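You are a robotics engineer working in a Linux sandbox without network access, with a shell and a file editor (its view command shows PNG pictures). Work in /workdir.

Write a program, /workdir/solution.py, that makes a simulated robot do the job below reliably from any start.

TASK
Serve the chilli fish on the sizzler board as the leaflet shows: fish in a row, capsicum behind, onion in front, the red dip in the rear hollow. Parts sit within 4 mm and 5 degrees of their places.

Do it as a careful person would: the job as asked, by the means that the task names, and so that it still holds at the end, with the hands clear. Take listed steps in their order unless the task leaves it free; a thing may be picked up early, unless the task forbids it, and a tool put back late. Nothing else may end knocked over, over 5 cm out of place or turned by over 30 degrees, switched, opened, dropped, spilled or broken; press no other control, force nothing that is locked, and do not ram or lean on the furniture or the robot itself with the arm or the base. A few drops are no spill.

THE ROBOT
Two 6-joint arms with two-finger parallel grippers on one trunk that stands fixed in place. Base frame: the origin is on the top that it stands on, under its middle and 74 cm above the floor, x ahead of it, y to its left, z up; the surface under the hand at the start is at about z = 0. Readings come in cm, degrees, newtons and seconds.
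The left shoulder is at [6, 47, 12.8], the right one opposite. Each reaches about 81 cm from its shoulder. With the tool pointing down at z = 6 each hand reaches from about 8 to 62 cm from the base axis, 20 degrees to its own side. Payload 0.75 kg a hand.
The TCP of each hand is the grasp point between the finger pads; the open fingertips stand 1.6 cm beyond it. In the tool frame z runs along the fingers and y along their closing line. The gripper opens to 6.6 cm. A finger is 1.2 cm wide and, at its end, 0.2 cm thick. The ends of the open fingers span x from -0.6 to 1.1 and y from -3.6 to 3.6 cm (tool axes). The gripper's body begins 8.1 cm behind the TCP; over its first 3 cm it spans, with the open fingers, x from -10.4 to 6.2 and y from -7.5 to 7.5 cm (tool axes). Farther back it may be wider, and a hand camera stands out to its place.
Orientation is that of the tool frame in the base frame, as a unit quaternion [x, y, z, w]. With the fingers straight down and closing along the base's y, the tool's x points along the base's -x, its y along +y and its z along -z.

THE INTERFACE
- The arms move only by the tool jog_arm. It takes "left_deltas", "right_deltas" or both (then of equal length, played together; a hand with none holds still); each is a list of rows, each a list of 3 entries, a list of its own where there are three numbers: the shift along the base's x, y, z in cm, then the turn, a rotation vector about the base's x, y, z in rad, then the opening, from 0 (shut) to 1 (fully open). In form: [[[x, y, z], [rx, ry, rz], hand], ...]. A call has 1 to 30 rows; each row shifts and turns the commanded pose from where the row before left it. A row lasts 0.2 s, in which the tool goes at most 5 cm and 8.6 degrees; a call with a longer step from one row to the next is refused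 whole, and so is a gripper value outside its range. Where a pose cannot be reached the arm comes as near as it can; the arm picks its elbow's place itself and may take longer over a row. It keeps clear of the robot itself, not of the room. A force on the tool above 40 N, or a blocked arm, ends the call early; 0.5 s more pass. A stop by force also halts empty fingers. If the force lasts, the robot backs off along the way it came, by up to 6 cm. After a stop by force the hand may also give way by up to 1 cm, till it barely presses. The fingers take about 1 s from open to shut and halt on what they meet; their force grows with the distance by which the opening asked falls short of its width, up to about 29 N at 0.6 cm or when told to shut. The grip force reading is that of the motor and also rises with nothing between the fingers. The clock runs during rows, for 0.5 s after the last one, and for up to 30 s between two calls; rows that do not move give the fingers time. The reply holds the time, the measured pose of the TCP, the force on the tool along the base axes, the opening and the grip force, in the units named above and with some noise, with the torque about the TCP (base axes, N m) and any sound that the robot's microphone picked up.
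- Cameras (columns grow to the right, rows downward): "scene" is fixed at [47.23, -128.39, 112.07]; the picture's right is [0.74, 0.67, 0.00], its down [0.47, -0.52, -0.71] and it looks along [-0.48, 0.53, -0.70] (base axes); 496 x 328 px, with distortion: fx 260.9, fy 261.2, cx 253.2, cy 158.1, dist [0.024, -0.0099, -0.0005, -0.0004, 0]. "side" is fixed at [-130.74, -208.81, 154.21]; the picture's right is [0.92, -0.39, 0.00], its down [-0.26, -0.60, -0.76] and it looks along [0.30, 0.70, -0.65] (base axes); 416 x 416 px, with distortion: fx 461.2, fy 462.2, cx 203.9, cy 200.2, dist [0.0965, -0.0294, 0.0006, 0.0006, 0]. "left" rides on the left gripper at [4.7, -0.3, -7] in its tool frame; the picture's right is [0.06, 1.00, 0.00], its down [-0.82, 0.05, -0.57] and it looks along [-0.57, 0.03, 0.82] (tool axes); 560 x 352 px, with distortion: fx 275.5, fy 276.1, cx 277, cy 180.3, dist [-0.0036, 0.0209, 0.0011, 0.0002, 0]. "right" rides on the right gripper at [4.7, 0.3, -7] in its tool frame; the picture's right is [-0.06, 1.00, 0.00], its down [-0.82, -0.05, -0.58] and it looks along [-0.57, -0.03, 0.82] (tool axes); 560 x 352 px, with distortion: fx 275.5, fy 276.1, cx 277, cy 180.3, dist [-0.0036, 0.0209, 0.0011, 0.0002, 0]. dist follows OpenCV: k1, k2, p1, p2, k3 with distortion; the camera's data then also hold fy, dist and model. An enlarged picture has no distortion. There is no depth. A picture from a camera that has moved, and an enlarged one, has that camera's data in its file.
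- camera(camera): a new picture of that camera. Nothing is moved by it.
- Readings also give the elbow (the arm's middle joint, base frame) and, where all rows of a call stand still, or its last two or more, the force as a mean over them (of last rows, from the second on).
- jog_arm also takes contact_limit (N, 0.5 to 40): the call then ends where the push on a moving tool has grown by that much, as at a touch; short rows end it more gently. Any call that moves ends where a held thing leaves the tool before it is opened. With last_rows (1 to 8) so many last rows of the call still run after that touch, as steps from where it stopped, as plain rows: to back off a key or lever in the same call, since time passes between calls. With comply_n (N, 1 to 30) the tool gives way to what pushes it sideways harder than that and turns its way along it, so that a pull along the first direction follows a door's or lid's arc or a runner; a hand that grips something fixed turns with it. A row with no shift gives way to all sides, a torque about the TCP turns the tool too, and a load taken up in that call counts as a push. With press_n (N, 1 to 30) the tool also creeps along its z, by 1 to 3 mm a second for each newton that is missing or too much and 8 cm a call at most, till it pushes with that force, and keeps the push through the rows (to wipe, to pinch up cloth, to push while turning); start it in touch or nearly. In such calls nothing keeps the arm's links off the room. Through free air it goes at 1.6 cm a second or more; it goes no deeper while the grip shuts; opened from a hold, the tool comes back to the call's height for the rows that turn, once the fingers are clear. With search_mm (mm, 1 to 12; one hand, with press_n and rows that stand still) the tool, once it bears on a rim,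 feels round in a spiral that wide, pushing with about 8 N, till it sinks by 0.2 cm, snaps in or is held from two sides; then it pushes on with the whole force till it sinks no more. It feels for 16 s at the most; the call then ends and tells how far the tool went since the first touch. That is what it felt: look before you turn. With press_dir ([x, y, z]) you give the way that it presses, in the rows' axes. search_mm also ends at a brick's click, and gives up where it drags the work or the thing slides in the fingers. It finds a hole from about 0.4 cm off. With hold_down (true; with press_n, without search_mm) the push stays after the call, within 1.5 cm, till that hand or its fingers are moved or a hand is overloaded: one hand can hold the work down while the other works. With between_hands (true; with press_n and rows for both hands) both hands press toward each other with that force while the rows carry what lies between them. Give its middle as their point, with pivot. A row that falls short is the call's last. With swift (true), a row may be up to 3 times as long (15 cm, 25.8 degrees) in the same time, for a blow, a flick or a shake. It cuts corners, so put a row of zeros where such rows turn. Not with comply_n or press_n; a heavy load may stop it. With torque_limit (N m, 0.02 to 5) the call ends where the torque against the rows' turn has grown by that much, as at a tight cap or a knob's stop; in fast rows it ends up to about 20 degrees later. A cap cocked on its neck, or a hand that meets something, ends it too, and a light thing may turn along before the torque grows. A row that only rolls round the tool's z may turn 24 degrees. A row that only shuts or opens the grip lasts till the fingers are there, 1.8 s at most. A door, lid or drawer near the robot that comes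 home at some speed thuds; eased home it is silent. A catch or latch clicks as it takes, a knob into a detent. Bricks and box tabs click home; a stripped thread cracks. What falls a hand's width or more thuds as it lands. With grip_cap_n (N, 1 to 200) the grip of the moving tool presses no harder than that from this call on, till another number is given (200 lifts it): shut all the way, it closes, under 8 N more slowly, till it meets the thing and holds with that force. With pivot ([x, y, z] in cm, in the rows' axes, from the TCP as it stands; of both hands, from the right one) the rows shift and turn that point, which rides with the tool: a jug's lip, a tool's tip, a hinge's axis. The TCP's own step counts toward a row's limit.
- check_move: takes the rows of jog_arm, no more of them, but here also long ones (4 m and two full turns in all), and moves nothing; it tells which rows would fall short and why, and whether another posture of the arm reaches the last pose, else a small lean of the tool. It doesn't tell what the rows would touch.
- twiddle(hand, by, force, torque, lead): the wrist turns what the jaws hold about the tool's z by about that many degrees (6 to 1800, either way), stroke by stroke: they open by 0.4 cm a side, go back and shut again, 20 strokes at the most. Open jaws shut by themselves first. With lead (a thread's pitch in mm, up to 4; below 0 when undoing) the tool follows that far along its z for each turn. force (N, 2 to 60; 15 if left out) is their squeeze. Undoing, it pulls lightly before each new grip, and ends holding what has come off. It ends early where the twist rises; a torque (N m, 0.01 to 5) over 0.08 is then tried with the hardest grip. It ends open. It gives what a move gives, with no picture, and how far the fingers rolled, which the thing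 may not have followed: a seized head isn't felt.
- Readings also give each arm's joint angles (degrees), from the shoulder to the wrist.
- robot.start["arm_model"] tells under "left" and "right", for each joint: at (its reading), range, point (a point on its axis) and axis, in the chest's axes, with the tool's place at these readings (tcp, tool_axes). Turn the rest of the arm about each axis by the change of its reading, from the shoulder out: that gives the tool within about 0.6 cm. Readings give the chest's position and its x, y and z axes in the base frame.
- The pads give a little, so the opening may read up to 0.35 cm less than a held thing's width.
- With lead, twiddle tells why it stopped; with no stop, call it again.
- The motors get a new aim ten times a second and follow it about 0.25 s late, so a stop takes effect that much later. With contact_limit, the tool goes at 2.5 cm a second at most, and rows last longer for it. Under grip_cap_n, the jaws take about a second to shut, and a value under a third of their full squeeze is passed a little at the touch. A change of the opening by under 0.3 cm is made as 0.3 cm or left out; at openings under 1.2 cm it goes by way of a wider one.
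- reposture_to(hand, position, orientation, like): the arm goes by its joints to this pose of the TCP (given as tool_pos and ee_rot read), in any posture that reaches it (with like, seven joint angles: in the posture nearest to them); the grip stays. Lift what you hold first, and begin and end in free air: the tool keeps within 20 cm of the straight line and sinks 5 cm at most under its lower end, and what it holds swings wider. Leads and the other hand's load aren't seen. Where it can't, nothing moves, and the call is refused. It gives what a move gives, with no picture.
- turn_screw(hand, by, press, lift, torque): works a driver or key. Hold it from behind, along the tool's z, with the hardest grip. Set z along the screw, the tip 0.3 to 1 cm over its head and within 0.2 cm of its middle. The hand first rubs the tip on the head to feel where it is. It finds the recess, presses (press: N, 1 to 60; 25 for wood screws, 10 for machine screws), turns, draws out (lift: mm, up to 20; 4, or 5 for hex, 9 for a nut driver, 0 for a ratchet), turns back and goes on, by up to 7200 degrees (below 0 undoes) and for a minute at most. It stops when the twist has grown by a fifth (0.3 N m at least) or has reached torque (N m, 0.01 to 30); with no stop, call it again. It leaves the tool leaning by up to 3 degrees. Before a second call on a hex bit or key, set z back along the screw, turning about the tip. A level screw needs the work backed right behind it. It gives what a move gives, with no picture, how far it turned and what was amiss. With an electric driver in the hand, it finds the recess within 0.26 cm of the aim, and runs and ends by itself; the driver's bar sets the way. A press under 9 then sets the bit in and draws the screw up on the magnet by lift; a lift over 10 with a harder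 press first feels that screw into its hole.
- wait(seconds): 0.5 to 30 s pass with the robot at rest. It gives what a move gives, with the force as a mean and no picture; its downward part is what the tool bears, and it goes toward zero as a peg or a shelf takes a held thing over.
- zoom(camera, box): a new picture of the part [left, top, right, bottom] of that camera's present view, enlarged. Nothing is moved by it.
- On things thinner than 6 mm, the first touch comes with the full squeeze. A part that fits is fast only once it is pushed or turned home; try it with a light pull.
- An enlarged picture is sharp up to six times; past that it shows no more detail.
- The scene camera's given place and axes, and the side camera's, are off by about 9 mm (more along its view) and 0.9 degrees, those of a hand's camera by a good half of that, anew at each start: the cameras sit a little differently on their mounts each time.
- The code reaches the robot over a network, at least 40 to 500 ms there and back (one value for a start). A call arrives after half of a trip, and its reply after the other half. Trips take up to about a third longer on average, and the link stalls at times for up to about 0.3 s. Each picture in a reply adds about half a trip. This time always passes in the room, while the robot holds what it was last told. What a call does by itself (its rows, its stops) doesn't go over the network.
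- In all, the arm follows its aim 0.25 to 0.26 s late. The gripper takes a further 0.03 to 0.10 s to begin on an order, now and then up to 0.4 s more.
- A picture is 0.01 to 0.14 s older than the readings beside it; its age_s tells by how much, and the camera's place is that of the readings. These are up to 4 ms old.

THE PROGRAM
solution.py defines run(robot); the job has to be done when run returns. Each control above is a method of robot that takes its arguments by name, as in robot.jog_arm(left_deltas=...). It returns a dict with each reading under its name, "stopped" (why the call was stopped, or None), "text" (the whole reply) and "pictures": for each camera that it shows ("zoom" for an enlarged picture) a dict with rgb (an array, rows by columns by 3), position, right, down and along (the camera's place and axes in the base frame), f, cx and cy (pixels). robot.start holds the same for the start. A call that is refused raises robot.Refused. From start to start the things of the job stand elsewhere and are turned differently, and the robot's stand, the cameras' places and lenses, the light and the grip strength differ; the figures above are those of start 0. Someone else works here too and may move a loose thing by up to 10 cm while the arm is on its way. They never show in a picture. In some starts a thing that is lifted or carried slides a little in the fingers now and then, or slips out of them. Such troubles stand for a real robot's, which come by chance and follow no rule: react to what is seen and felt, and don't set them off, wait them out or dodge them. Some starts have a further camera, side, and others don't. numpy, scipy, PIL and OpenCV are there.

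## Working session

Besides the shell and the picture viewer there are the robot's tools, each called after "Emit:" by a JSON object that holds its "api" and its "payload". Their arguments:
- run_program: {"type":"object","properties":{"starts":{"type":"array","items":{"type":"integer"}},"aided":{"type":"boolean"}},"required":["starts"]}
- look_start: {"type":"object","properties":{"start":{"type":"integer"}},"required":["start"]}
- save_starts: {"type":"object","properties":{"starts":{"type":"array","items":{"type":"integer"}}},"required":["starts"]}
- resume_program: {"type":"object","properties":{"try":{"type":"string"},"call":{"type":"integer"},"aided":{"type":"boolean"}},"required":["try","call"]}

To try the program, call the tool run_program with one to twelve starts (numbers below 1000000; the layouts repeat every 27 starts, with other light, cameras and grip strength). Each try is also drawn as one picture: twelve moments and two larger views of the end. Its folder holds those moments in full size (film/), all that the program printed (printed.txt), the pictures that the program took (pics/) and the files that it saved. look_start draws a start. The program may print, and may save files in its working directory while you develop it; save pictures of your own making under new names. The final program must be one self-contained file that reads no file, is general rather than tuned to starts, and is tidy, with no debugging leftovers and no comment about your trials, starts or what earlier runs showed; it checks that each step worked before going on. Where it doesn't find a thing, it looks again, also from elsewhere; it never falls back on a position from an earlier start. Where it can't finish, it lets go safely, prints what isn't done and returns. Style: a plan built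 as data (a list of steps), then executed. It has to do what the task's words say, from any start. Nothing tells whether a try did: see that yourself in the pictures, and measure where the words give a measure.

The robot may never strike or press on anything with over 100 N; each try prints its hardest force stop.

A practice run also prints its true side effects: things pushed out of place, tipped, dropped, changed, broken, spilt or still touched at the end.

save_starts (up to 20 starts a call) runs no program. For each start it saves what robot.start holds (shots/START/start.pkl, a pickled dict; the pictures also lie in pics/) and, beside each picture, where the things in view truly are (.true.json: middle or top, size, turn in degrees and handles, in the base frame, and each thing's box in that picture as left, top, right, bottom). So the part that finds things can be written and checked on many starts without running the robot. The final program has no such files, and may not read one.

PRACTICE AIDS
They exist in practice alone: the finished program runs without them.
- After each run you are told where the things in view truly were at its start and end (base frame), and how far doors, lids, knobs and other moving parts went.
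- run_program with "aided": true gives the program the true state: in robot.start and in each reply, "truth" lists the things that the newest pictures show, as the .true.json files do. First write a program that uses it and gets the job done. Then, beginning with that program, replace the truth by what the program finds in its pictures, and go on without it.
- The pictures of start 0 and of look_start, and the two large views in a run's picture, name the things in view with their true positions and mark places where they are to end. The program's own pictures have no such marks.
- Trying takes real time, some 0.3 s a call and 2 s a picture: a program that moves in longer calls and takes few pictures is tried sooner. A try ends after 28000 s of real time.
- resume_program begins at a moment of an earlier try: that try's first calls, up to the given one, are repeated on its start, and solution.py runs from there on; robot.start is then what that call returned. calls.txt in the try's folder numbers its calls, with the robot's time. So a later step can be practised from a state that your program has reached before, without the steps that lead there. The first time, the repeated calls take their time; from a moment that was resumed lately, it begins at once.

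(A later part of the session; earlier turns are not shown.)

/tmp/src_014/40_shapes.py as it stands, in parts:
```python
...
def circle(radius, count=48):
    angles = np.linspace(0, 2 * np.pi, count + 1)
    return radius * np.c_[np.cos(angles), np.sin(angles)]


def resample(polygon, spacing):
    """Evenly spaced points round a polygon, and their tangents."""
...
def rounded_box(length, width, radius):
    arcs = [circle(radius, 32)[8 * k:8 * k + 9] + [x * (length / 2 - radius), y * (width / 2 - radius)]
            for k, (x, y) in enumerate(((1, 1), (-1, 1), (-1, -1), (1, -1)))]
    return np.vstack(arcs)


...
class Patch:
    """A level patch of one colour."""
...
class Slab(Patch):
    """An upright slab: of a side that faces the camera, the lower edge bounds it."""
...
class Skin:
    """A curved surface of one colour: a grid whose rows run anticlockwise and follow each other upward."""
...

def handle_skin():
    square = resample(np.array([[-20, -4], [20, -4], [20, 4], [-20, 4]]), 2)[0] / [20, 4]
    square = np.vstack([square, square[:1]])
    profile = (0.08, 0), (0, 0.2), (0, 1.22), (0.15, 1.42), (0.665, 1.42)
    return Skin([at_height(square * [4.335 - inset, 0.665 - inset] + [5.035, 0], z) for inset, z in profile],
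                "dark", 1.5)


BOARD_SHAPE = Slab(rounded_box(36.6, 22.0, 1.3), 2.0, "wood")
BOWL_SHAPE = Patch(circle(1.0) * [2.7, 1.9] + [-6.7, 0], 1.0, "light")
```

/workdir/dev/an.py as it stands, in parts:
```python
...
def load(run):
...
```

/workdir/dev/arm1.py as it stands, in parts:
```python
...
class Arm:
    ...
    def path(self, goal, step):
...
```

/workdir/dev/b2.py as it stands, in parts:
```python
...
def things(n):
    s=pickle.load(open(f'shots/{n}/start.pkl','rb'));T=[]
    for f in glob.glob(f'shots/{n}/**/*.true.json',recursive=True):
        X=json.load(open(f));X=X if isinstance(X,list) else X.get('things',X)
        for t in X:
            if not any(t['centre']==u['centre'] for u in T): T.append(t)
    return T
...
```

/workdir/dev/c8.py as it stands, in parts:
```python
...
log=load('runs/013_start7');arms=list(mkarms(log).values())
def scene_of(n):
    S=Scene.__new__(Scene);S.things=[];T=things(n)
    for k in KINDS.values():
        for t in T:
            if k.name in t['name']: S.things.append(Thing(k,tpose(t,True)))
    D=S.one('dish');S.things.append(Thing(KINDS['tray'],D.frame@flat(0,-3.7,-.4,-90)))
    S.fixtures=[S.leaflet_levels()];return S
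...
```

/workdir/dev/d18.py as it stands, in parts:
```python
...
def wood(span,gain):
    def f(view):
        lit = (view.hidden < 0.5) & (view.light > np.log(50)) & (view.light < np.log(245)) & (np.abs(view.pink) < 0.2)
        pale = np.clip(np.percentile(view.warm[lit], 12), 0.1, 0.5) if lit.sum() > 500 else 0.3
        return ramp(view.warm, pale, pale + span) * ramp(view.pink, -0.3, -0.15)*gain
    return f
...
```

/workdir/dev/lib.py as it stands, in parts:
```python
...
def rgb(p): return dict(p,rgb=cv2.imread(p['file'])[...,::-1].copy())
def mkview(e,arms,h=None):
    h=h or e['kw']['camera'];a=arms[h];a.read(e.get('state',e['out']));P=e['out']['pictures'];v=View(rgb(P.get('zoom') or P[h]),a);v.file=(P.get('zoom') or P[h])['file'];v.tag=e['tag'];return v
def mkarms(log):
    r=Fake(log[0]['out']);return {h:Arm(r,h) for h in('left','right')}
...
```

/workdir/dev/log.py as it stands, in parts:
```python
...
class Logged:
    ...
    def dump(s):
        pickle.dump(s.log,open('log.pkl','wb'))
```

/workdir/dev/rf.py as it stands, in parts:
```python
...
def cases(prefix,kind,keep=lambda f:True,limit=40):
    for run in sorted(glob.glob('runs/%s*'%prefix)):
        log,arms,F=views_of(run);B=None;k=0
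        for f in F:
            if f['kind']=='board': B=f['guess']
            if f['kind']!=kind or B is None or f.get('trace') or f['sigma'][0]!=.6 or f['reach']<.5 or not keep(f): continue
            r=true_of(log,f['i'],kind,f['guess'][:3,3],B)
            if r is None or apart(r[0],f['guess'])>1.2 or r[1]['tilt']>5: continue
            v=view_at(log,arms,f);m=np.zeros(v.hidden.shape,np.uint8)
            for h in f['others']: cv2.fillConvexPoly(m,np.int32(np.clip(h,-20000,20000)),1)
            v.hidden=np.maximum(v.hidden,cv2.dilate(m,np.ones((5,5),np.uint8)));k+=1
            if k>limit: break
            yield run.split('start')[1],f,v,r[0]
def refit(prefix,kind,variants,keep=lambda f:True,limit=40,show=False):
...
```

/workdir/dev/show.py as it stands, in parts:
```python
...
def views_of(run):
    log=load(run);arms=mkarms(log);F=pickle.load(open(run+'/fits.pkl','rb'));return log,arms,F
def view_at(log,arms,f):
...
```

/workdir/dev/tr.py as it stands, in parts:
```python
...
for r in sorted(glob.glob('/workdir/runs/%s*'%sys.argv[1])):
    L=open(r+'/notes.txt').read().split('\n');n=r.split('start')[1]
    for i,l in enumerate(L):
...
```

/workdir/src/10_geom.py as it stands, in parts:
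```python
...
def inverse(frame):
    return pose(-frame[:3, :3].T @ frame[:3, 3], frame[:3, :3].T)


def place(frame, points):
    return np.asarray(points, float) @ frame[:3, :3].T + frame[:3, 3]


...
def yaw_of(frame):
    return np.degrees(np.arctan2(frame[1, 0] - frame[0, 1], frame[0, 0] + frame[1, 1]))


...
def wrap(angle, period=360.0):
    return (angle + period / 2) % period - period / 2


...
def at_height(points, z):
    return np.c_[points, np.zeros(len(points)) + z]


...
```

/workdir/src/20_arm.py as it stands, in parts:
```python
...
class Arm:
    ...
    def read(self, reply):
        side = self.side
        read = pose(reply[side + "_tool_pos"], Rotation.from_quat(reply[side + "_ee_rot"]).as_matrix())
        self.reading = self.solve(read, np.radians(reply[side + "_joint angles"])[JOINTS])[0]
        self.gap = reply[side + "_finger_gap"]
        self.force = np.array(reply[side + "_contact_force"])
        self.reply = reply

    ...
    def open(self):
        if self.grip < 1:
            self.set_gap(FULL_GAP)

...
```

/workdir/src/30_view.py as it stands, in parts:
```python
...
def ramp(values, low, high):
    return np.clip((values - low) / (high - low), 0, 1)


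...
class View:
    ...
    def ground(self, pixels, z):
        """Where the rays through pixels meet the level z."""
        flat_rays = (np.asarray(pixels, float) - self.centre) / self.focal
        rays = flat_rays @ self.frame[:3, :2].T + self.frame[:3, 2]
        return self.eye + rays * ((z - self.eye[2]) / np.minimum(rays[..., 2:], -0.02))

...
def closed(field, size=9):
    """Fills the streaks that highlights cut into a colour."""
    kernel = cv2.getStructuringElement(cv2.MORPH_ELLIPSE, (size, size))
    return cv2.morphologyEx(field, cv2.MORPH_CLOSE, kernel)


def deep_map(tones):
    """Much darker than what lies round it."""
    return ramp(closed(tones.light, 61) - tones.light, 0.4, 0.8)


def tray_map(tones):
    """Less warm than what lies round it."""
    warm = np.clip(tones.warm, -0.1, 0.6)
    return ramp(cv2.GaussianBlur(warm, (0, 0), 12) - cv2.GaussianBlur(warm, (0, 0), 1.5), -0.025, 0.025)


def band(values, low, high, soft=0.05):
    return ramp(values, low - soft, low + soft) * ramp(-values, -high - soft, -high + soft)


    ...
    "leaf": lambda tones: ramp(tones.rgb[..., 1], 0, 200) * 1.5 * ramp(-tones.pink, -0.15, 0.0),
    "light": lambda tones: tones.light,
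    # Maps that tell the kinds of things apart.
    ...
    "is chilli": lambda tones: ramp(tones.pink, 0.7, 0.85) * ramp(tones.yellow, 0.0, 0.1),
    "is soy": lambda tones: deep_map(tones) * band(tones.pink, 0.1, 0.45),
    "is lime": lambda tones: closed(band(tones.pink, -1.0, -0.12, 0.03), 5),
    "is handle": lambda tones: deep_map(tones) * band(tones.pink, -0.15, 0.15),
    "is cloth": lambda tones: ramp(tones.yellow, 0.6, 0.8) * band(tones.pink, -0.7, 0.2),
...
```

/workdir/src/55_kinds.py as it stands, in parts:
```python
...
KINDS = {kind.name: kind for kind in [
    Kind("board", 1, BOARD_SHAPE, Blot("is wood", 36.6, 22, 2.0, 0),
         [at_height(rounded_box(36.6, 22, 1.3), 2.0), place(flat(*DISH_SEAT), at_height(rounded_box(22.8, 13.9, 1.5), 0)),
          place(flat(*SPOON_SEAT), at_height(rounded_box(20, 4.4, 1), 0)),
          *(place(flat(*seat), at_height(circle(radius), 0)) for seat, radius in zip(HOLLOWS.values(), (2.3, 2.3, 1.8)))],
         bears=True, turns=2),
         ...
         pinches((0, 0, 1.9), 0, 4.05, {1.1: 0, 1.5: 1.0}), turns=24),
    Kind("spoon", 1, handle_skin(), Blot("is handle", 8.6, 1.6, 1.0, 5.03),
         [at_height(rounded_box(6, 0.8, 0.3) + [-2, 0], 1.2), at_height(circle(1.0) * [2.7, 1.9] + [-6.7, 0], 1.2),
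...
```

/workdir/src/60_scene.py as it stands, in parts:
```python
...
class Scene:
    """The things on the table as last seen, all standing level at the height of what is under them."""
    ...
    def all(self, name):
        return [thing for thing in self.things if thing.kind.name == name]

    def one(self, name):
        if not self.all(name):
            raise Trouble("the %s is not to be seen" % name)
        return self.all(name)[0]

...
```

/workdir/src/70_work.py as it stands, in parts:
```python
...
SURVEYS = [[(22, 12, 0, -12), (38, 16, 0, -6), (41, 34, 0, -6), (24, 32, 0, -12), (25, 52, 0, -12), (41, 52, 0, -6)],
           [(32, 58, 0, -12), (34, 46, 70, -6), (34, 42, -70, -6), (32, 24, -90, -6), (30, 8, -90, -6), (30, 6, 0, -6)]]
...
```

View /workdir/pics/m.png

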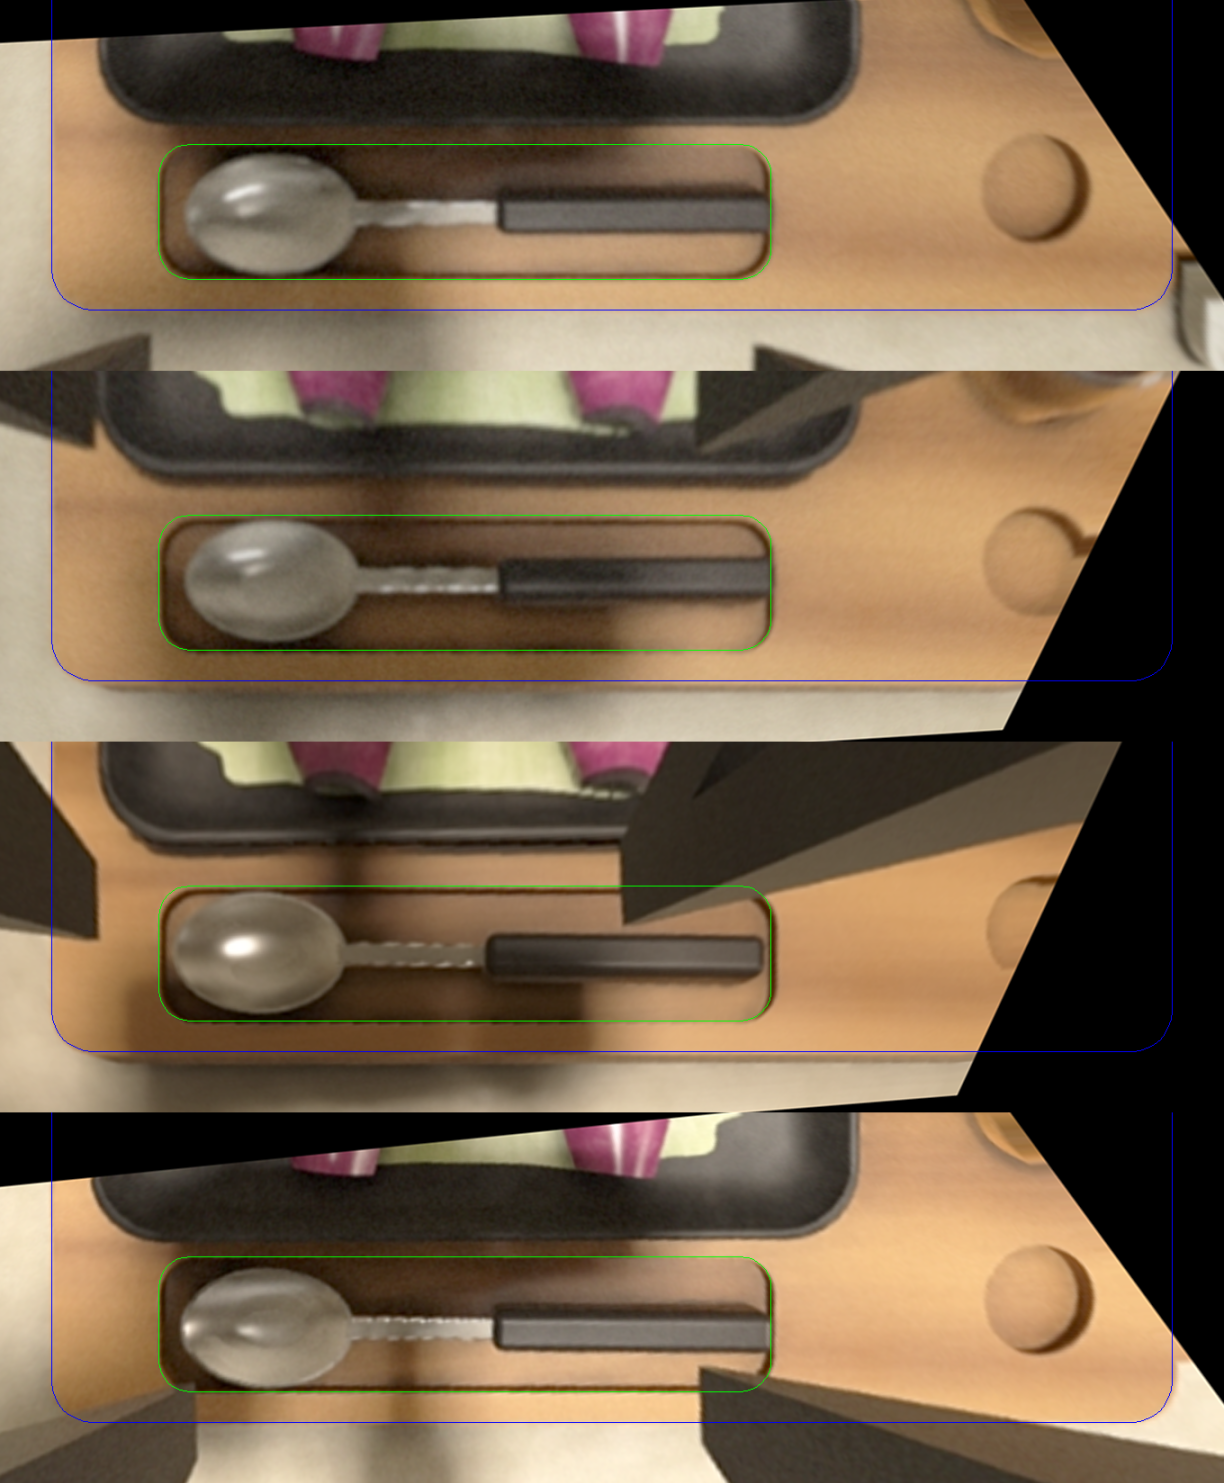

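```bash
cd /workdir; python3 - <<'EOF'
import re
def sub(f,a,b):
    s=open(f).read();assert s.count(a)==1,(f,a,s.count(a));open(f,'w').write(s.replace(a,b))
sub('src/40_shapes.py','''def handle_skin():
    square = resample(np.array([[-20, -4], [20, -4], [20, 4], [-20, 4]]), 2)[0] / [20, 4]
    square = np.vstack([square, square[:1]])
    profile = (0.08, 0), (0, 0.2), (0, 1.22), (0.15, 1.42), (0.665, 1.42)
    return Skin([at_height(square * [4.335 - inset, 0.665 - inset] + [5.035, 0], z) for inset, z in profile],
                "dark", 1.5)


BOARD_SHAPE = Slab(rounded_box(36.6, 22.0, 1.3), 2.0, "wood")
BOWL_SHAPE = Patch(circle(1.0) * [2.7, 1.9] + [-6.7, 0], 1.0, "light")
''','''class Spoon:
    """Its handle stands out on a pale ground. On the board its sides mirror the wood, and the bowl stands out."""
    colour, fringe = "steel", 0.0

    def __init__(self):
        square = resample(np.array([[-20, -4], [20, -4], [20, 4], [-20, 4]]), 2)[0] / [20, 4]
        square = np.vstack([square, square[:1]])
        profile = (0.08, 0), (0, 0.2), (0, 1.22), (0.15, 1.42), (0.665, 1.42)
        self.handle = Skin([at_height(square * [4.335 - inset, 0.665 - inset] + [5.035, 0], z) for inset, z in profile],
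                           self.colour, self.fringe)
        self.top = Patch(rounded_box(8.65, 1.23, 0.2) + [4.96, 0], 1.25, self.colour, 0.4)
        self.bowl = Patch(circle(1.0)[3:-3] * [2.8, 2.0] + [-6.63, 0], 1.2, self.colour, 0.4)

    def outline(self, view, frame):
        parts = (self.top, self.bowl) if frame[2, 3] > 0.9 else (self.handle,)
        return [np.vstack(rows) for rows in zip(*(part.outline(view, frame) for part in parts))]


BOARD_SHAPE = Slab(rounded_box(36.6, 22.0, 1.3), 2.0, "wood")
BOWL_SHAPE = Patch(circle(1.0) * [2.7, 1.9] + [-6.7, 0], 1.0, "light")
''')
sub('src/55_kinds.py','handle_skin()','Spoon()')
sub('src/30_view.py','''    "light": lambda''','''    "steel": steel_map,
    "light": lambda''')
sub('src/30_view.py','''def tray_map''','''def steel_map(tones):
    """Darker than the table top, and less warm than wood."""
    return -1.2 * ramp(tones.warm, 0.35, 0.95) - 0.5 * np.log(tones.rgb[..., 0] + 8)


def tray_map''')
EOF
cat > dev/sp4.py <<'EOF'
from rf import *
sh=KINDS['spoon'].shape
def st(a,b,c,d): return lambda t:-a*ramp(t.warm,b,c)-d*np.log(t.rgb[...,0]+8)
V={'a':(st(1.2,.35,.95,.5),0),'b':(st(1.2,.35,.95,.7),0),'c':(st(1.2,.45,1.05,.7),0),'d':(st(1.2,.45,1.05,.7),.5),'e':(st(1.2,.45,1.05,1.),.5)}
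refit('017','spoon',V,limit=60)
o=Spoon.outline
def o2(s,view,frame):
    parts = (s.top, s.bowl) if frame[2, 3] > 0.9 else (s.handle,s.bowl)
    return [np.vstack(rows) for rows in zip(*(part.outline(view, frame) for part in parts))]
Spoon.outline=o2
refit('017','spoon',V,lambda f:f['guess'][2,3]<1,limit=60)
Spoon.outline=o
refit('017_start9','spoon',{k:V[k] for k in 'ad'},show=True)
Spoon.outline=o2
refit('017_start9','spoon',{k:V[k] for k in 'ad'},show=True)
EOF
python3 dev/sp4.py 2>&1 | tail -50
```

```text
a      tray  33 share 0.86 min 0.55 mean [ 0.083  0.037 -0.023  0.276] sd [0.219 0.136 0.046 0.873]
a      board 28 share 0.81 min 0.67 mean [-0.054 -0.032  0.014  0.089] sd [0.139 0.128 0.04  0.503]
b      tray  33 share 0.89 min 0.72 mean [ 0.073  0.041 -0.023  0.225] sd [0.22  0.131 0.043 0.88 ]
b      board 28 share 0.80 min 0.71 mean [-0.036 -0.044 -0.004  0.055] sd [0.148 0.115 0.041 0.512]
c      tray  33 share 0.90 min 0.72 mean [ 0.07   0.042 -0.021  0.229] sd [0.221 0.13  0.041 0.873]
c      board 28 share 0.78 min 0.67 mean [-0.053 -0.046  0.014  0.087] sd [0.157 0.115 0.043 0.499]
d      tray  33 share 0.89 min 0.68 mean [ 0.064  0.034 -0.05   0.279] sd [0.228 0.136 0.05  1.113]
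d      board 28 share 0.78 min 0.66 mean [-0.04  -0.046 -0.017  0.093] sd [0.149 0.112 0.041 0.522]
e      tray  33 share 0.90 min 0.69 mean [ 0.064  0.035 -0.05   0.276] sd [0.229 0.135 0.05  1.11 ]
e      board 28 share 0.82 min 0.77 mean [-0.019 -0.041 -0.031 -0.071] sd [0.139 0.111 0.045 0.389]
a      tray  33 share 0.60 min 0.38 mean [ 0.091  0.07  -0.072 -0.032] sd [0.214 0.099 0.09  1.048]
b      tray  33 share 0.65 min 0.47 mean [ 0.084  0.068 -0.08  -0.015] sd [0.219 0.094 0.092 1.13 ]
c      tray  33 share 0.67 min 0.47 mean [ 0.072  0.07  -0.078 -0.047] sd [0.222 0.096 0.093 1.126]
d      tray  33 share 0.66 min 0.47 mean [ 0.068  0.072 -0.1   -0.079] sd [0.229 0.1   0.096 1.165]
e      tray  33 share 0.69 min 0.48 mean [ 0.067  0.072 -0.1   -0.082] sd [0.232 0.098 0.097 1.152]
9:963 z0.0 | 0.95 0.16 0.07 0.02 0.33 | 0.94 0.16 0.07 0.00 0.35
9:991 z0.0 | 0.49 0.15 -0.14 0.01 0.59 | 0.77 0.15 -0.11 -0.01 0.13
9:1019 z0.0 | 0.85 0.11 -0.28 0.02 0.78 | 0.89 0.07 -0.29 -0.00 0.68
9:1049 z0.0 | 0.68 0.12 -0.08 0.02 0.62 | 0.82 0.15 -0.07 -0.00 0.55
9:1147 z0.0 | 0.35 0.30 0.11 0.00 4.29 | 0.32 0.25 -0.13 0.01 6.10
9:1177 z0.0 | 0.87 0.16 -0.01 0.02 0.47 | 0.89 0.16 -0.03 -0.00 0.70
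9:1205 z0.0 | 0.73 0.10 -0.38 0.01 1.40 | 0.83 0.05 -0.35 0.01 1.16
9:1233 z0.0 | 0.59 0.21 0.19 0.01 1.42 | 0.54 0.22 0.20 -0.02 1.01
a      tray  8 share 0.69 min 0.40 mean [ 0.163 -0.063  0.014  1.236] sd [0.06  0.184 0.006 1.216]
d      tray  8 share 0.75 min 0.40 mean [ 0.152 -0.087 -0.002  1.335] sd [0.06  0.168 0.006 1.827]
9:963 z0.0 | 0.57 0.16 0.15 -0.01 -0.49 | 0.58 0.15 0.16 -0.02 -0.57
9:991 z0.0 | 0.40 0.14 -0.13 0.04 0.28 | 0.57 0.10 -0.13 0.04 0.34
9:1019 z0.0 | 0.42 0.17 -0.01 0.02 -1.65 | 0.49 0.18 0.03 -0.02 -2.61
9:1049 z0.0 | 0.46 0.13 -0.06 0.03 0.47 | 0.53 0.13 -0.06 0.02 0.56
9:1147 z0.0 | 0.31 0.29 0.18 0.00 3.92 | 0.33 0.30 0.24 0.01 3.95
9:1177 z0.0 | 0.52 0.17 -0.06 0.00 0.92 | 0.54 0.17 -0.05 -0.01 0.91
9:1205 z0.0 | 0.45 0.17 0.07 -0.02 -2.29 | 0.51 0.19 0.01 0.03 -2.41
9:1233 z0.0 | 0.37 0.28 0.09 -0.00 2.61 | 0.43 0.26 0.08 -0.02 2.68
a      tray  8 share 0.44 min 0.33 mean [0.189 0.031 0.007 0.472] sd [0.058 0.104 0.018 1.927]
d      tray  8 share 0.50 min 0.36 mean [0.185 0.035 0.004 0.356] sd [0.062 0.114 0.022 2.12 ]
```

```bash
cd /workdir; python3 - <<'EOF'
def sub(f,a,b):
    s=open(f).read();assert s.count(a)==1,(f,a,s.count(a));open(f,'w').write(s.replace(a,b))
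sub('src/30_view.py','return -1.2 * ramp(tones.warm, 0.35, 0.95) - 0.5 * np.log(tones.rgb[..., 0] + 8)','return -1.2 * ramp(tones.warm, 0.45, 1.05) - np.log(tones.rgb[..., 0] + 8)')
sub('src/40_shapes.py','"steel", 0.0','"steel", 0.5')
EOF
cat dev/c8.py; ls shots | head -40 | tr '\n' ' '; ls shots/9 shots/9/pics; head -c 700 shots/9/pics/*right.true.json
```

```text
from lib import *
import lib
from b2 import things
log=load('runs/013_start7');arms=list(mkarms(log).values())
def scene_of(n):
    S=Scene.__new__(Scene);S.things=[];T=things(n)
    for k in KINDS.values():
        for t in T:
            if k.name in t['name']: S.things.append(Thing(k,tpose(t,True)))
    D=S.one('dish');S.things.append(Thing(KINDS['tray'],D.frame@flat(0,-3.7,-.4,-90)))
    S.fixtures=[S.leaflet_levels()];return S
if __name__=='__main__':
  for n in map(int,sys.argv[1:]):
    S=scene_of(n);done=[];s='';t0=time.time()
    for st in PLAN:
        b=S.one(st.on);G=Station(b,b.frame@st.seat,0.)
        L=[t for t in S.all(st.what) if t not in done]
        if not L: s+=' |none';continue
        t=min(L,key=lambda t:first_leg(S,arms,t,G,[]).cost) if len(L)>1 else L[0]
        s+=' |'+st.what[:3]
        for k in range(4):
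            g=first_leg(S,arms,t,G,[])
            if np.isinf(g.cost): s+=' FAIL';break
            if k==0: s+='%.0f'%g.cost
            s+=' %s%d%s'%(g.arm.side[0],round(tilt_of(g.grip.tool@pose(rotation=DOWN))),'' if g.end.bearer is b and apart(g.end.frame,G.frame)<.1 else '>'+g.end.bearer.kind.name[0])
            t.frame=g.end.frame
            if apart(t.frame,G.frame)<.1: break
        t.frame=G.frame;done.append(t)
    print(n,'%.0fs'%(time.time()-t0),s,flush=True)
0 1 10 11 12 13 14 15 16 17 18 19 2 20 21 22 23 24 25 26 3 4 5 6 7 8 9 shots/9:
pics
start.pkl

shots/9/pics:
000_left.json
000_left.png
000_left.true.json
000_right.json
000_right.png
000_right.true.json
000_scene.json
000_scene.png
000_scene.true.json
000_side.json
000_side.png
000_side.true.json
{"time_s": 0.0, "things": [{"name": "wooden sizzler board", "centre": [35.2, 3.7, 1.0], "size": [36.6, 22.0, 2.0], "yaw": -85.0, "tilt": 0, "foot_top_z": [0.0, 2.0], "box": [382, -8, 578, 127]}, {"name": "black sizzler dish", "centre": [38.6, 45.0, 1.4], "size": [26.6, 14.5, 2.0], "yaw": -11.0, "tilt": 0, "foot_top_z": [0.4, 2.4]}, {"name": "glazed chilli fish piece", "centre": [38.8, -37.2, 1.6], "size": [4.6, 3.1, 2.4], "yaw": 37.0, "tilt": 0, "foot_top_z": [0.4, 2.9], "box": [110, 42, 166, 92]}, {"name": "glazed chilli fish piece", "centre": [27.2, -29.7, 1.6], "size": [4.6, 3.1, 2.4], "yaw": 15.0, "tilt": 0, "foot_top_z": [0.4, 2.9]}, {"name": "glazed chilli fish piece", "centre": [27.8,
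```

```bash
cd /workdir; sed -i 's/b.frame@st.seat/b.frame@flat(*st.seat)/' dev/c8.py; cat > dev/sp5.py <<'EOF'
from c8 import *
for n in range(27):
    S=scene_of(n);T=things(n);sp=S.one('spoon');tr=S.all('tray')[0];t=[t for t in T if 'spoon' in t['name']][0]
    def d(x,y):
        p=place(inverse(tr.frame)@sp.frame,[x,y,0]);q=np.abs(p[:2])-[12-1.6,15-1.6];return np.linalg.norm(np.maximum(q,0))+min(q.max(),0)-1.6
    print(n,t['centre'],t['yaw'],t['tilt'],t['foot_top_z'],' '.join('%d:%.1f/%.1f'%(x,d(x,.67),d(x,-.67)) for x in(-7,-2,1,4,9)))
EOF
python3 dev/sp5.py 2>&1 | tail -30; (python3 dev/c8.py $(seq 0 13) > /tmp/a.txt 2>&1 & python3 dev/c8.py $(seq 14 26) > /tmp/b.txt 2>&1; wait); cat /tmp/a.txt /tmp/b.txt | cut -c1-230
```

```text
0 [42.3, -29.8, 1.1] -178.0 0 [0.4, 1.8] -7:-3.5/-3.5 -2:-3.6/-4.9 1:-3.6/-4.9 4:-3.6/-4.9 9:-3.6/-4.9
1 [43.1, -39.4, 1.1] -180.0 0 [0.4, 1.8] -7:-3.4/-3.4 -2:-3.5/-4.9 1:-3.5/-4.9 4:-3.5/-4.9 9:-3.5/-4.9
2 [43.3, -37.5, 1.1] -178.0 0 [0.4, 1.8] -7:-3.5/-3.6 -2:-3.5/-4.8 1:-3.5/-4.8 4:-3.5/-4.8 9:-3.5/-4.8
3 [42.0, -33.3, 1.1] 180.0 0 [0.4, 1.8] -7:-3.5/-3.5 -2:-3.5/-4.9 1:-3.5/-4.9 4:-3.5/-4.9 9:-3.5/-4.9
4 [43.0, -40.1, 1.1] -177.0 0 [0.4, 1.8] -7:-3.5/-3.5 -2:-3.6/-4.9 1:-3.6/-4.9 4:-3.6/-4.9 9:-3.6/-4.9
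5 [43.2, -36.3, 1.1] 179.0 0 [0.4, 1.8] -7:-3.5/-3.5 -2:-3.6/-4.9 1:-3.6/-4.9 4:-3.6/-4.9 9:-3.6/-4.9
6 [38.2, -45.3, 1.1] -179.0 0 [0.4, 1.8] -7:-3.5/-3.5 -2:-3.6/-4.9 1:-3.6/-4.9 4:-3.6/-4.9 9:-3.6/-4.9
7 [42.0, -43.3, 1.1] -180.0 0 [0.4, 1.8] -7:-3.5/-3.5 -2:-3.5/-4.9 1:-3.5/-4.9 4:-3.5/-4.9 9:-3.5/-4.9
8 [37.0, -43.3, 1.1] -180.0 0 [0.4, 1.8] -7:-3.5/-3.5 -2:-3.5/-4.9 1:-3.5/-4.9 4:-3.5/-4.9 9:-3.5/-4.9
9 [47.7, -43.7, 0.7] 179.0 0 [0.0, 1.4] -7:3.6/2.8 -2:1.9/0.6 1:1.9/0.5 4:1.8/0.5 9:1.7/0.4
10 [41.2, -28.0, 1.1] 179.0 0 [0.4, 1.8] -7:-3.5/-3.6 -2:-3.5/-4.8 1:-3.5/-4.8 4:-3.5/-4.8 9:-3.5/-4.8
11 [42.0, -33.3, 1.1] -180.0 0 [0.4, 1.8] -7:-3.5/-3.5 -2:-3.5/-4.9 1:-3.5/-4.9 4:-3.5/-4.9 9:-3.5/-4.9
12 [41.5, -34.6, 1.1] 179.0 0 [0.4, 1.8] -7:-3.5/-3.5 -2:-3.5/-4.8 1:-3.5/-4.8 4:-3.5/-4.8 9:-3.5/-4.8
13 [37.0, -43.3, 1.1] -180.0 0 [0.4, 1.8] -7:64.6/63.3 -2:64.8/63.5 1:65.1/63.8 4:65.5/64.2 9:66.3/65.0
14 [42.9, -34.7, 1.1] -177.0 0 [0.4, 1.8] -7:-3.5/-3.6 -2:-3.5/-4.8 1:-3.5/-4.8 4:-3.5/-4.8 9:-3.5/-4.8
15 [41.8, -31.4, 1.1] 178.0 0 [0.4, 1.8] -7:-3.4/-3.4 -2:-3.6/-4.9 1:-3.6/-4.9 4:-3.6/-4.9 9:-3.6/-4.9
16 [42.0, -38.3, 1.1] -180.0 0 [0.4, 1.8] -7:-3.5/-3.5 -2:-3.5/-4.9 1:-3.5/-4.9 4:-3.5/-4.9 9:-3.5/-4.9
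17 [43.3, -35.0, 1.1] -177.0 0 [0.4, 1.8] -7:-3.5/-3.5 -2:-3.6/-4.9 1:-3.6/-4.9 4:-3.6/-4.9 9:-3.6/-4.9
18 [42.0, -33.3, 1.1] -180.0 0 [0.4, 1.8] -7:-3.5/-3.5 -2:-3.5/-4.9 1:-3.5/-4.9 4:-3.5/-4.9 9:-3.5/-4.9
19 [42.0, -37.2, 1.1] -179.0 0 [0.4, 1.8] -7:-3.5/-3.5 -2:-3.6/-4.9 1:-3.6/-4.9 4:-3.6/-4.9 9:-3.6/-4.9
20 [36.7, -48.0, 1.1] 178.0 0 [0.4, 1.8] -7:-3.5/-3.5 -2:-3.5/-4.8 1:-3.5/-4.8 4:-3.5/-4.8 9:-3.5/-4.8
21 [42.0, -38.3, 1.1] -180.0 0 [0.4, 1.8] -7:-3.5/-3.5 -2:-3.5/-4.9 1:-3.5/-4.9 4:-3.5/-4.9 9:-3.5/-4.9
22 [41.2, -37.1, 1.1] 179.0 0 [0.4, 1.8] -7:-3.5/-3.5 -2:-3.6/-4.9 1:-3.6/-4.9 4:-3.6/-4.9 9:-3.6/-4.9
23 [42.0, -38.3, 1.1] -180.0 0 [0.4, 1.8] -7:-3.5/-3.5 -2:-3.5/-4.9 1:-3.5/-4.9 4:-3.5/-4.9 9:-3.5/-4.9
24 [42.0, -28.3, 1.1] -180.0 0 [0.4, 1.8] -7:-3.5/-3.5 -2:-3.5/-4.9 1:-3.5/-4.9 4:-3.5/-4.9 9:-3.5/-4.9
25 [42.0, -23.3, 1.1] -180.0 0 [0.4, 1.8] -7:-3.5/-3.5 -2:-3.5/-4.9 1:-3.5/-4.9 4:-3.5/-4.9 9:-3.5/-4.9
26 [44.6, -33.4, 1.3] 161.0 2 [0.4, 2.2] -7:2.6/1.4 -2:0.5/-0.8 1:-0.8/-2.0 4:-2.1/-3.3 9:-4.2/-5.4
0 18s  |dis6 l19 |fis8 l30 |fis11 r10>b l0 |fis11 r10>b l0 |fis11 r10>b l0 |fis10 r30 |cap11 r10>b l0 |cap11 r10>b l0 |oni11 r10>b l0 |oni11 r10>b l0 |soy5 l10 |chi6 l20 |spo11 r30 |lim5 l0
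1 17s  |dis9 l23 |fis10 r0>b l10 |fis9 r30 |fis7 r20 |fis6 r20 |fis5 r10 |cap11 r0>b l10 |cap8 r20 |oni11 r0>b l10 |oni11 r10>b l10 |soy8 l30 |chi11 l10>b r0 |spo6 r10 |lim7 l20
2 18s  |dis8 l21 |fis10 r0>b l0 |fis10 r0>b l0 |fis10 r30 |fis8 r30 |fis6 r20 |cap10 r0>b l0 |cap10 r0>b l10 |oni10 r0>b l0 |oni9 r30 |soy6 l20 |chi8 l30 |spo8 r20 |none
3 18s  |dis7 l21 |fis10 r0>b l0 |fis10 r0>b l0 |fis10 r0>b l0 |fis8 r30 |fis7 r20 |cap10 r0>b l0 |cap10 r0>b l10 |oni10 r0>b l0 |oni11 r10>b l0 |soy7 l20 |chi8 l30 |spo7 r20 |lim6 l10
4 16s  |dis9 l23 |fis11 r0>b l20 |fis10 r30 |fis8 r30 |fis6 r20 |fis8 r10 |cap11 r0>b l20 |cap10 r20 |oni11 r0>b l20 |oni6 r10 |soy9 l30 |chi11 l20>b r0 |spo6 r10 |lim8 l30
5 18s  |dis7 l19 |fis10 r0>b l0 |fis10 r0>b l0 |fis10 r0>b l0 |fis8 r30 |fis7 r20 |cap10 r0>b l0 |cap10 r0>b l10 |oni10 r0>b l0 |oni9 r30 |soy7 l20 |chi8 l30 |spo7 r20 |lim6 l20
6 14s  |dis11 l18 |fis8 r30 |fis7 r20 |fis6 r10 |fis6 r0 |fis7 r10 |cap11 r30 |cap6 r10 |oni9 r30 |oni5 r0 |soy12 l20>b r0 |chi12 l20>b r0 |spo5 r0 |lim8 l30
7 18s  |dis14 l22 |fis9 r30 |fis7 r30 |fis6 r20 |fis5 r10 |fis7 r10 |cap12 r0>b l20 |cap9 r20 |oni9 r30 |oni10 r0>b r0 |soy12 l20>b r0 |chi12 l20>b r0 |spo5 r0 |none
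8 16s  |dis9 l23 |fis7 r20 |fis6 r20 |fis6 r10 |fis5 r0 |fis7 r10 |cap11 r20 |cap5 r0 |oni7 r10 |oni8 r10 |soy12 l20>b r0 |chi12 l20>b r0 |spo5 r0 |lim8 l30
9 20s  |dis8 l21 |fis11 r0>b l10 |fis11 r0>b l10 |fis8 r30 |fis7 r20 |fis6 r10 |cap11 r0>b l10 |none |oni11 r0>b l10 |oni6 r20 |soy8 l30 |chi11 l20>b r0 |spo FAIL |lim7 l20
10 18s  |dis6 l18 |fis7 l20 |fis9 l30 |fis10 r10>b l0 |fis10 r10>b l0 |fis9 r30 |cap11 r10>b l0 |cap11 r10>b l0 |oni11 r10>b l0 |oni11 r10>b l0 |soy5 l10 |chi6 l20 |spo9 r30 |lim5 l0
11 18s  |dis8 l21 |fis10 r0>b l0 |fis10 r0>b l0 |fis10 r30 |fis8 r30 |fis7 r20 |cap10 r0>b l0 |cap11 r10>b l0 |oni10 r0>b l0 |oni10 r0>b l0 |soy6 l20 |chi8 l30 |spo8 r20 |lim5 l10
12 18s  |dis7 l19 |fis10 r0>b l0 |fis10 r0>b l0 |fis10 r0>b l0 |fis9 r30 |fis8 r20 |cap10 r0>b l0 |cap10 r0>b l0 |oni10 r0>b l0 |oni10 r0>b l0 |soy6 l20 |chi8 l30 |spo7 r20 |lim6 l10
13 11s  |dis8 l21 |fis8 r30 |fis6 r20 |fis5 r10 |fis5 r0 |fis7 r10 |cap11 r30 |cap6 r10 |oni7 r10 |oni5 r0 |soy12 l20>b r0 |chi12 l20>b r0 |spo5 r0 |lim9 l30
14 16s  |dis7 l19 |fis10 r0>b l0 |fis10 r0>b l0 |fis10 r0>b l0 |fis8 r30 |fis7 r20 |cap10 r0>b l0 |cap10 r0>b l0 |oni10 r0>b l0 |oni10 r0>b l0 |soy6 l20 |chi8 l30 |spo7 r20 |lim6 l10
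15 17s  |dis6 l18 |fis9 l30 |fis10 r10>b l0 |fis10 r10>b l0 |fis10 r10>b l0 |fis8 r30 |cap11 r10>b l0 |cap11 r10>b l0 |oni11 r10>b l0 |oni11 r10>b l0 |soy5 l10 |chi6 l20 |spo10 r30 |lim5 l0
16 16s  |dis10 l14 |fis10 r0>b l10 |fis8 r30 |fis7 r20 |fis7 r10 |fis8 r10 |cap11 r0>b l10 |cap9 r20 |oni11 r0>b l10 |oni15 r10>b l10 |soy8 l30 |chi10 l10>b r0 |spo6 r10 |lim6 l20
17 16s  |dis7 l19 |fis10 r0>b l10 |fis10 r0>b l10 |fis10 r0>b l10 |fis10 r30 |fis10 r20 |cap10 r0>b l10 |cap11 r10>b l10 |oni10 r0>b l10 |oni8 r30 |soy7 l20 |chi8 l30 |spo7 r20 |lim6 l20
18 18s  |dis7 l19 |fis10 r0>b l0 |fis10 r0>b l0 |fis10 r0>b l0 |fis8 r30 |fis6 r20 |cap10 r0>b l0 |cap10 r0>b l10 |oni10 r0>b l0 |oni10 r0>b l0 |soy7 l20 |chi8 l30 |spo7 r20 |none
19 16s  |dis9 l23 |fis11 r0>b l10 |fis10 r30 |fis9 r20 |fis7 r10 |fis7 r10 |cap11 r0>b l10 |none |oni11 r0>b l10 |oni6 r10 |soy8 l30 |chi11 l10>b r0 |spo6 r10 |lim7 l20
20 13s  |dis8 l19 |fis8 r30 |fis7 r20 |fis6 r10 |fis7 r0 |fis10 r20 |cap11 r0>b l20 |cap6 r10 |oni9 r30 |oni5 r0 |soy8 l30 |chi11 l20>b r0 |spo5 r0 |lim7 l30
21 18s  |dis10 l27 |fis11 r0>b l20 |fis11 r0>b l20 |fis8 r30 |fis7 r20 |fis7 r20 |cap11 r0>b l20 |cap11 r30 |oni12 r0>b l20 |oni14 r10>b l10 |soy9 l30 |chi11 l20>b r10 |spo6 r10 |lim7 l30
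22 18s  |dis7 l19 |fis10 r0>b l0 |fis10 r0>b l0 |fis10 r30 |fis8 r30 |fis6 r20 |cap10 r0>b l0 |cap10 r0>b l0 |oni10 r0>b l0 |oni10 r0>b l0 |soy6 l20 |chi7 l30 |spo8 r20 |lim5 l10
23 17s  |dis10 l23 |fis10 r0>b l10 |fis10 r30 |fis7 r30 |fis6 r20 |fis6 r10 |cap10 r0>b l10 |cap10 r20 |oni10 r0>b l10 |oni12 r0>b l10 |soy8 l30 |chi10 l10>b r0 |spo6 r10 |lim6 l20
24 17s  |dis6 l18 |fis7 l30 |fis10 r10>b l0 |fis10 r10>b l0 |fis10 r30 |fis10 r30 |cap10 r10>b l0 |cap10 r10>b l0 |oni10 r10>b l0 |oni10 r10>b l0 |soy5 l10 |chi6 l20 |spo9 r30 |lim5 l0
25 19s  |dis6 l18 |fis6 l20 |fis10 l30 |fis11 r0>t l20 |fis11 r0>t l20 |fis11 r0>t l20 |cap12 r10>t l20 |cap13 r0>t l20 |oni11 r20>b l0 |oni11 r10>b l0 |soy5 l0 |chi6 l10 |spo13 r0>t l20 |lim5 l0
26 18s  |dis6 l18 |fis9 l30 |fis10 r10>b l0 |fis10 r10>b l0 |fis10 r10>b l0 |fis10 r30 |cap11 r10>b l0 |cap11 r10>b l0 |oni11 r10>b l0 |oni11 r10>b l0 |soy5 l10 |chi7 l20 |spo9 r30 |lim5 l0
```

```bash
cd /workdir; cat > dev/sv.py <<'EOF'
"""surveys of a run against the truth"""
from lib import *
import lib,os
NOTES=[]
lib.note=lambda *a:NOTES.append(a)
def surveys(run):
    log=load(run);arms=mkarms(log);cam=[i for i,e in enumerate(log) if e['call']=='camera']
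    def at(i):
        h=log[i]['kw']['camera'];p=np.array(log[i]['out'][h+'_tool_pos'])*[1,1 if h=='left' else -1,1]
        for k,S in enumerate(SURVEYS):
            for j,s in enumerate(S):
                if np.hypot(p[0]-s[0],p[1]-s[1])<3 and abs(p[2]-22.5)<3: return h,k,j
    A=[at(i) for i in cam];G=[]
    for k in range(len(cam)-11):
        if A[k]==('left',0,0) and A[k+11]==('right',0,5) and A[k+5]==('left',0,5): G.append(cam[k:k+12])
    f=run+'/cal2.pkl'
    if not os.path.exists(f):
        M={}
        for x in pickle.load(open(run+'/fits.pkl','rb')): M[log[x['i']]['kw']['camera']]=x['mount']
        l=[l for l in open(run+'/notes.txt') if l.startswith('board')][0];b=[np.radians(np.array(s.split(']')[0].split(),float)) for s in l.split('[')[-2:]]
        pickle.dump({h:(M[h],x) for h,x in zip(('left','right'),b)},open(f,'wb'))
    for h,c in pickle.load(open(f,'rb')).items(): arms[h].mount,arms[h].bias=c
    return log,arms,G
def truths(log,g):
    T=[]
    for i in g:
        for t in log[i]['out'].get('truth') or []:
            if not any(t['name']==u['name'] and np.linalg.norm(np.subtract(t['centre'],u['centre']))<1 for u in T): T.append(t)
    return T
def compare(S,T):
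    s=''
    for k in KINDS.values():
        C=[t for t in T if k.name in t['name']];F=S.all(k.name)
        for t in C:
            d=[np.hypot(*(x.frame[:2,3]-t['centre'][:2])) for x in F]
            if not d or min(d)>1.5: s+=' MISS %s%s t%d'%(k.name,t['centre'],t['tilt']);continue
            x=F[np.argmin(d)];F.remove(x);y=wrap(yaw_of(x.frame)-t['yaw'],360/k.turns)
            if k.turns<3 and abs(y)>10: s+=' YAW %s%s %d t%d'%(k.name,t['centre'],y,t['tilt'])
            if abs(x.frame[2,3]-t['foot_top_z'][0])>.25: s+=' Z %s %.1f/%.1f'%(k.name,x.frame[2,3],t['foot_top_z'][0])
        for x in F:
            if k.name!='tray': s+=' EXTRA %s%s'%(k.name,x.frame[:2,3].round(0))
    return s
if __name__=='__main__':
    for run in sorted(glob.glob('runs/%s*'%sys.argv[1])):
        log,arms,G=surveys(run);n=int(sys.argv[2]) if len(sys.argv)>2 else 3
        for k in sorted(set(np.linspace(0,len(G)-1,n).astype(int))):
            g=G[k];t0=time.time();S=Scene([mkview(log[i],arms) for i in g]);print(run[-7:],k,g[0],'%.0fs'%(time.time()-t0),compare(S,truths(log,g)),flush=True)
EOF
python3 - <<'EOF'
def sub(f,a,b):
    s=open(f).read();assert s.count(a)==1,(f,a,s.count(a));open(f,'w').write(s.replace(a,b))
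sub('src/30_view.py','''"is handle": lambda tones: deep_map(tones) * band(tones.pink, -0.15, 0.15),''','''"is handle": lambda tones: deep_map(-steel_map(tones)) * band(tones.pink, -0.15, 0.15),''')
sub('src/30_view.py','''deep_map(tones) * band(tones.pink, 0.1, 0.45)''','''deep_map(tones.light) * band(tones.pink, 0.1, 0.45)''')
sub('src/30_view.py','''def deep_map(tones):
    """Much darker than what lies round it."""
    return ramp(closed(tones.light, 61) - tones.light, 0.4, 0.8)''','''def deep_map(field):
    """Much lower than what lies round it."""
    return ramp(closed(field, 61) - field, 0.4, 0.8)''')
EOF
python3 dev/sv.py 017 4 2>&1 | tail -40
```

```text
Traceback (most recent call last):
  File "/workdir/dev/sv.py", line 45, in <module>
    log,arms,G=surveys(run);n=int(sys.argv[2]) if len(sys.argv)>2 else 3
               ~~~~~~~^^^^^
  File "/workdir/dev/sv.py", line 13, in surveys
    A=[at(i) for i in cam];G=[]
       ~~^^^
  File "/workdir/dev/sv.py", line 9, in at
    h=log[i]['kw']['camera'];p=np.array(log[i]['out'][h+'_tool_pos'])*[1,1 if h=='left' else -1,1]
                                        ~~~~~~~~~~~~~^^^^^^^^^^^^^^^
KeyError: 'left_tool_pos'
```

```bash
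cd /workdir; sed -i "s/log\[i\]\['out'\]\[h+'_tool_pos'\]/log[i].get('state',log[i]['out'])[h+'_tool_pos']/" dev/sv.py; python3 dev/sv.py 017 4 2>&1 | tail -40
```

```text
_start1 0 3 5s 
_start1 12 1141 4s  Z fish 0.0/-1.0
_start1 24 1956 4s  YAW fish[36.3, -0.3, 3.4] -172 t74 Z fish 1.9/0.9 MISS spoon[26.0, 8.5, 2.1] t0
_start1 36 2598 5s  YAW fish[36.3, -0.3, 3.4] -170 t74 Z fish 1.9/0.9 MISS spoon[26.0, 8.5, 2.1] t0
start16 0 3 4s 
start16 5 594 4s 
start16 10 1086 4s 
start16 16 1361 4s 
start25 0 3 5s 
start25 5 1043 5s 
start25 10 1304 5s 
start25 15 1513 5s  MISS lime[29.4, 2.8, 2.5] t0
_start7 0 3 5s 
_start7 4 913 4s  MISS board[35.9, -1.5, 1.0] t0 MISS dish[38.7, 2.9, 2.4] t0 MISS chilli dip[42.3, -15.6, 3.1] t0 Z soy dip 0.0/1.4 MISS capsicum[43.0, 7.4, 2.8] t0 MISS capsicum[42.6, -1.6, 2.8] t0 MISS onion[34.7, 7.4, 2.8] t0 MISS onion[34.5, -1.4, 2.8] t0 MISS fish[38.6, -5.2, 3.1] t0 MISS fish[38.9, 7.0, 3.1] t0 MISS fish[38.6, -1.3, 3.1] t0 MISS fish[38.9, 10.9, 3.1] t0 MISS fish[38.8, 2.9, 3.1] t0 MISS spoon[28.3, 3.6, 2.1] t0 EXTRA spoon[33.  1.]
_start7 9 1251 4s  MISS board[35.9, -1.5, 1.0] t0 MISS dish[38.7, 2.9, 2.4] t0 Z chilli dip 0.0/1.4 Z soy dip 0.0/1.4 MISS capsicum[43.0, 7.4, 2.8] t0 MISS capsicum[42.6, -1.6, 2.8] t0 MISS onion[34.7, 7.4, 2.8] t0 MISS onion[34.5, -1.4, 2.8] t0 MISS fish[38.6, -5.2, 3.1] t0 MISS fish[38.9, 7.0, 3.1] t0 MISS fish[38.6, -1.3, 3.1] t0 MISS fish[38.9, 10.9, 3.1] t0 MISS fish[38.8, 2.9, 3.1] t0 MISS lime[28.2, -14.4, 2.8] t24 MISS spoon[28.7, 3.0, 2.1] t0 EXTRA spoon[47.  6.]
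_start7 14 1620 4s  MISS board[35.9, -1.5, 1.0] t0 MISS dish[38.7, 2.9, 2.4] t0 Z chilli dip 0.0/1.4 Z soy dip 0.0/1.4 MISS capsicum[43.0, 7.4, 2.8] t0 MISS capsicum[42.6, -1.6, 2.8] t0 MISS onion[34.7, 7.4, 2.8] t0 MISS onion[34.5, -1.4, 2.8] t0 MISS fish[38.6, -5.2, 3.1] t0 MISS fish[38.9, 7.0, 3.1] t0 MISS fish[38.6, -1.3, 3.1] t0 MISS fish[38.9, 10.9, 3.1] t0 MISS fish[38.8, 2.9, 3.1] t0 Z lime 0.0/1.4 MISS spoon[28.7, 3.0, 2.1] t0 EXTRA spoon[47.  6.]
_start8 0 3 5s 
_start8 13 1137 4s  YAW onion[28.9, -2.7, 2.8] 78 t0
_start8 27 2172 5s  YAW onion[28.9, -2.7, 2.8] 79 t0
_start8 41 2971 5s  MISS onion[28.9, -2.7, 2.8] t0
_start9 0 3 5s 
_start9 3 966 5s 
_start9 7 1152 5s 
_start9 11 1266 5s  MISS lime[29.6, -10.8, 2.5] t0
```

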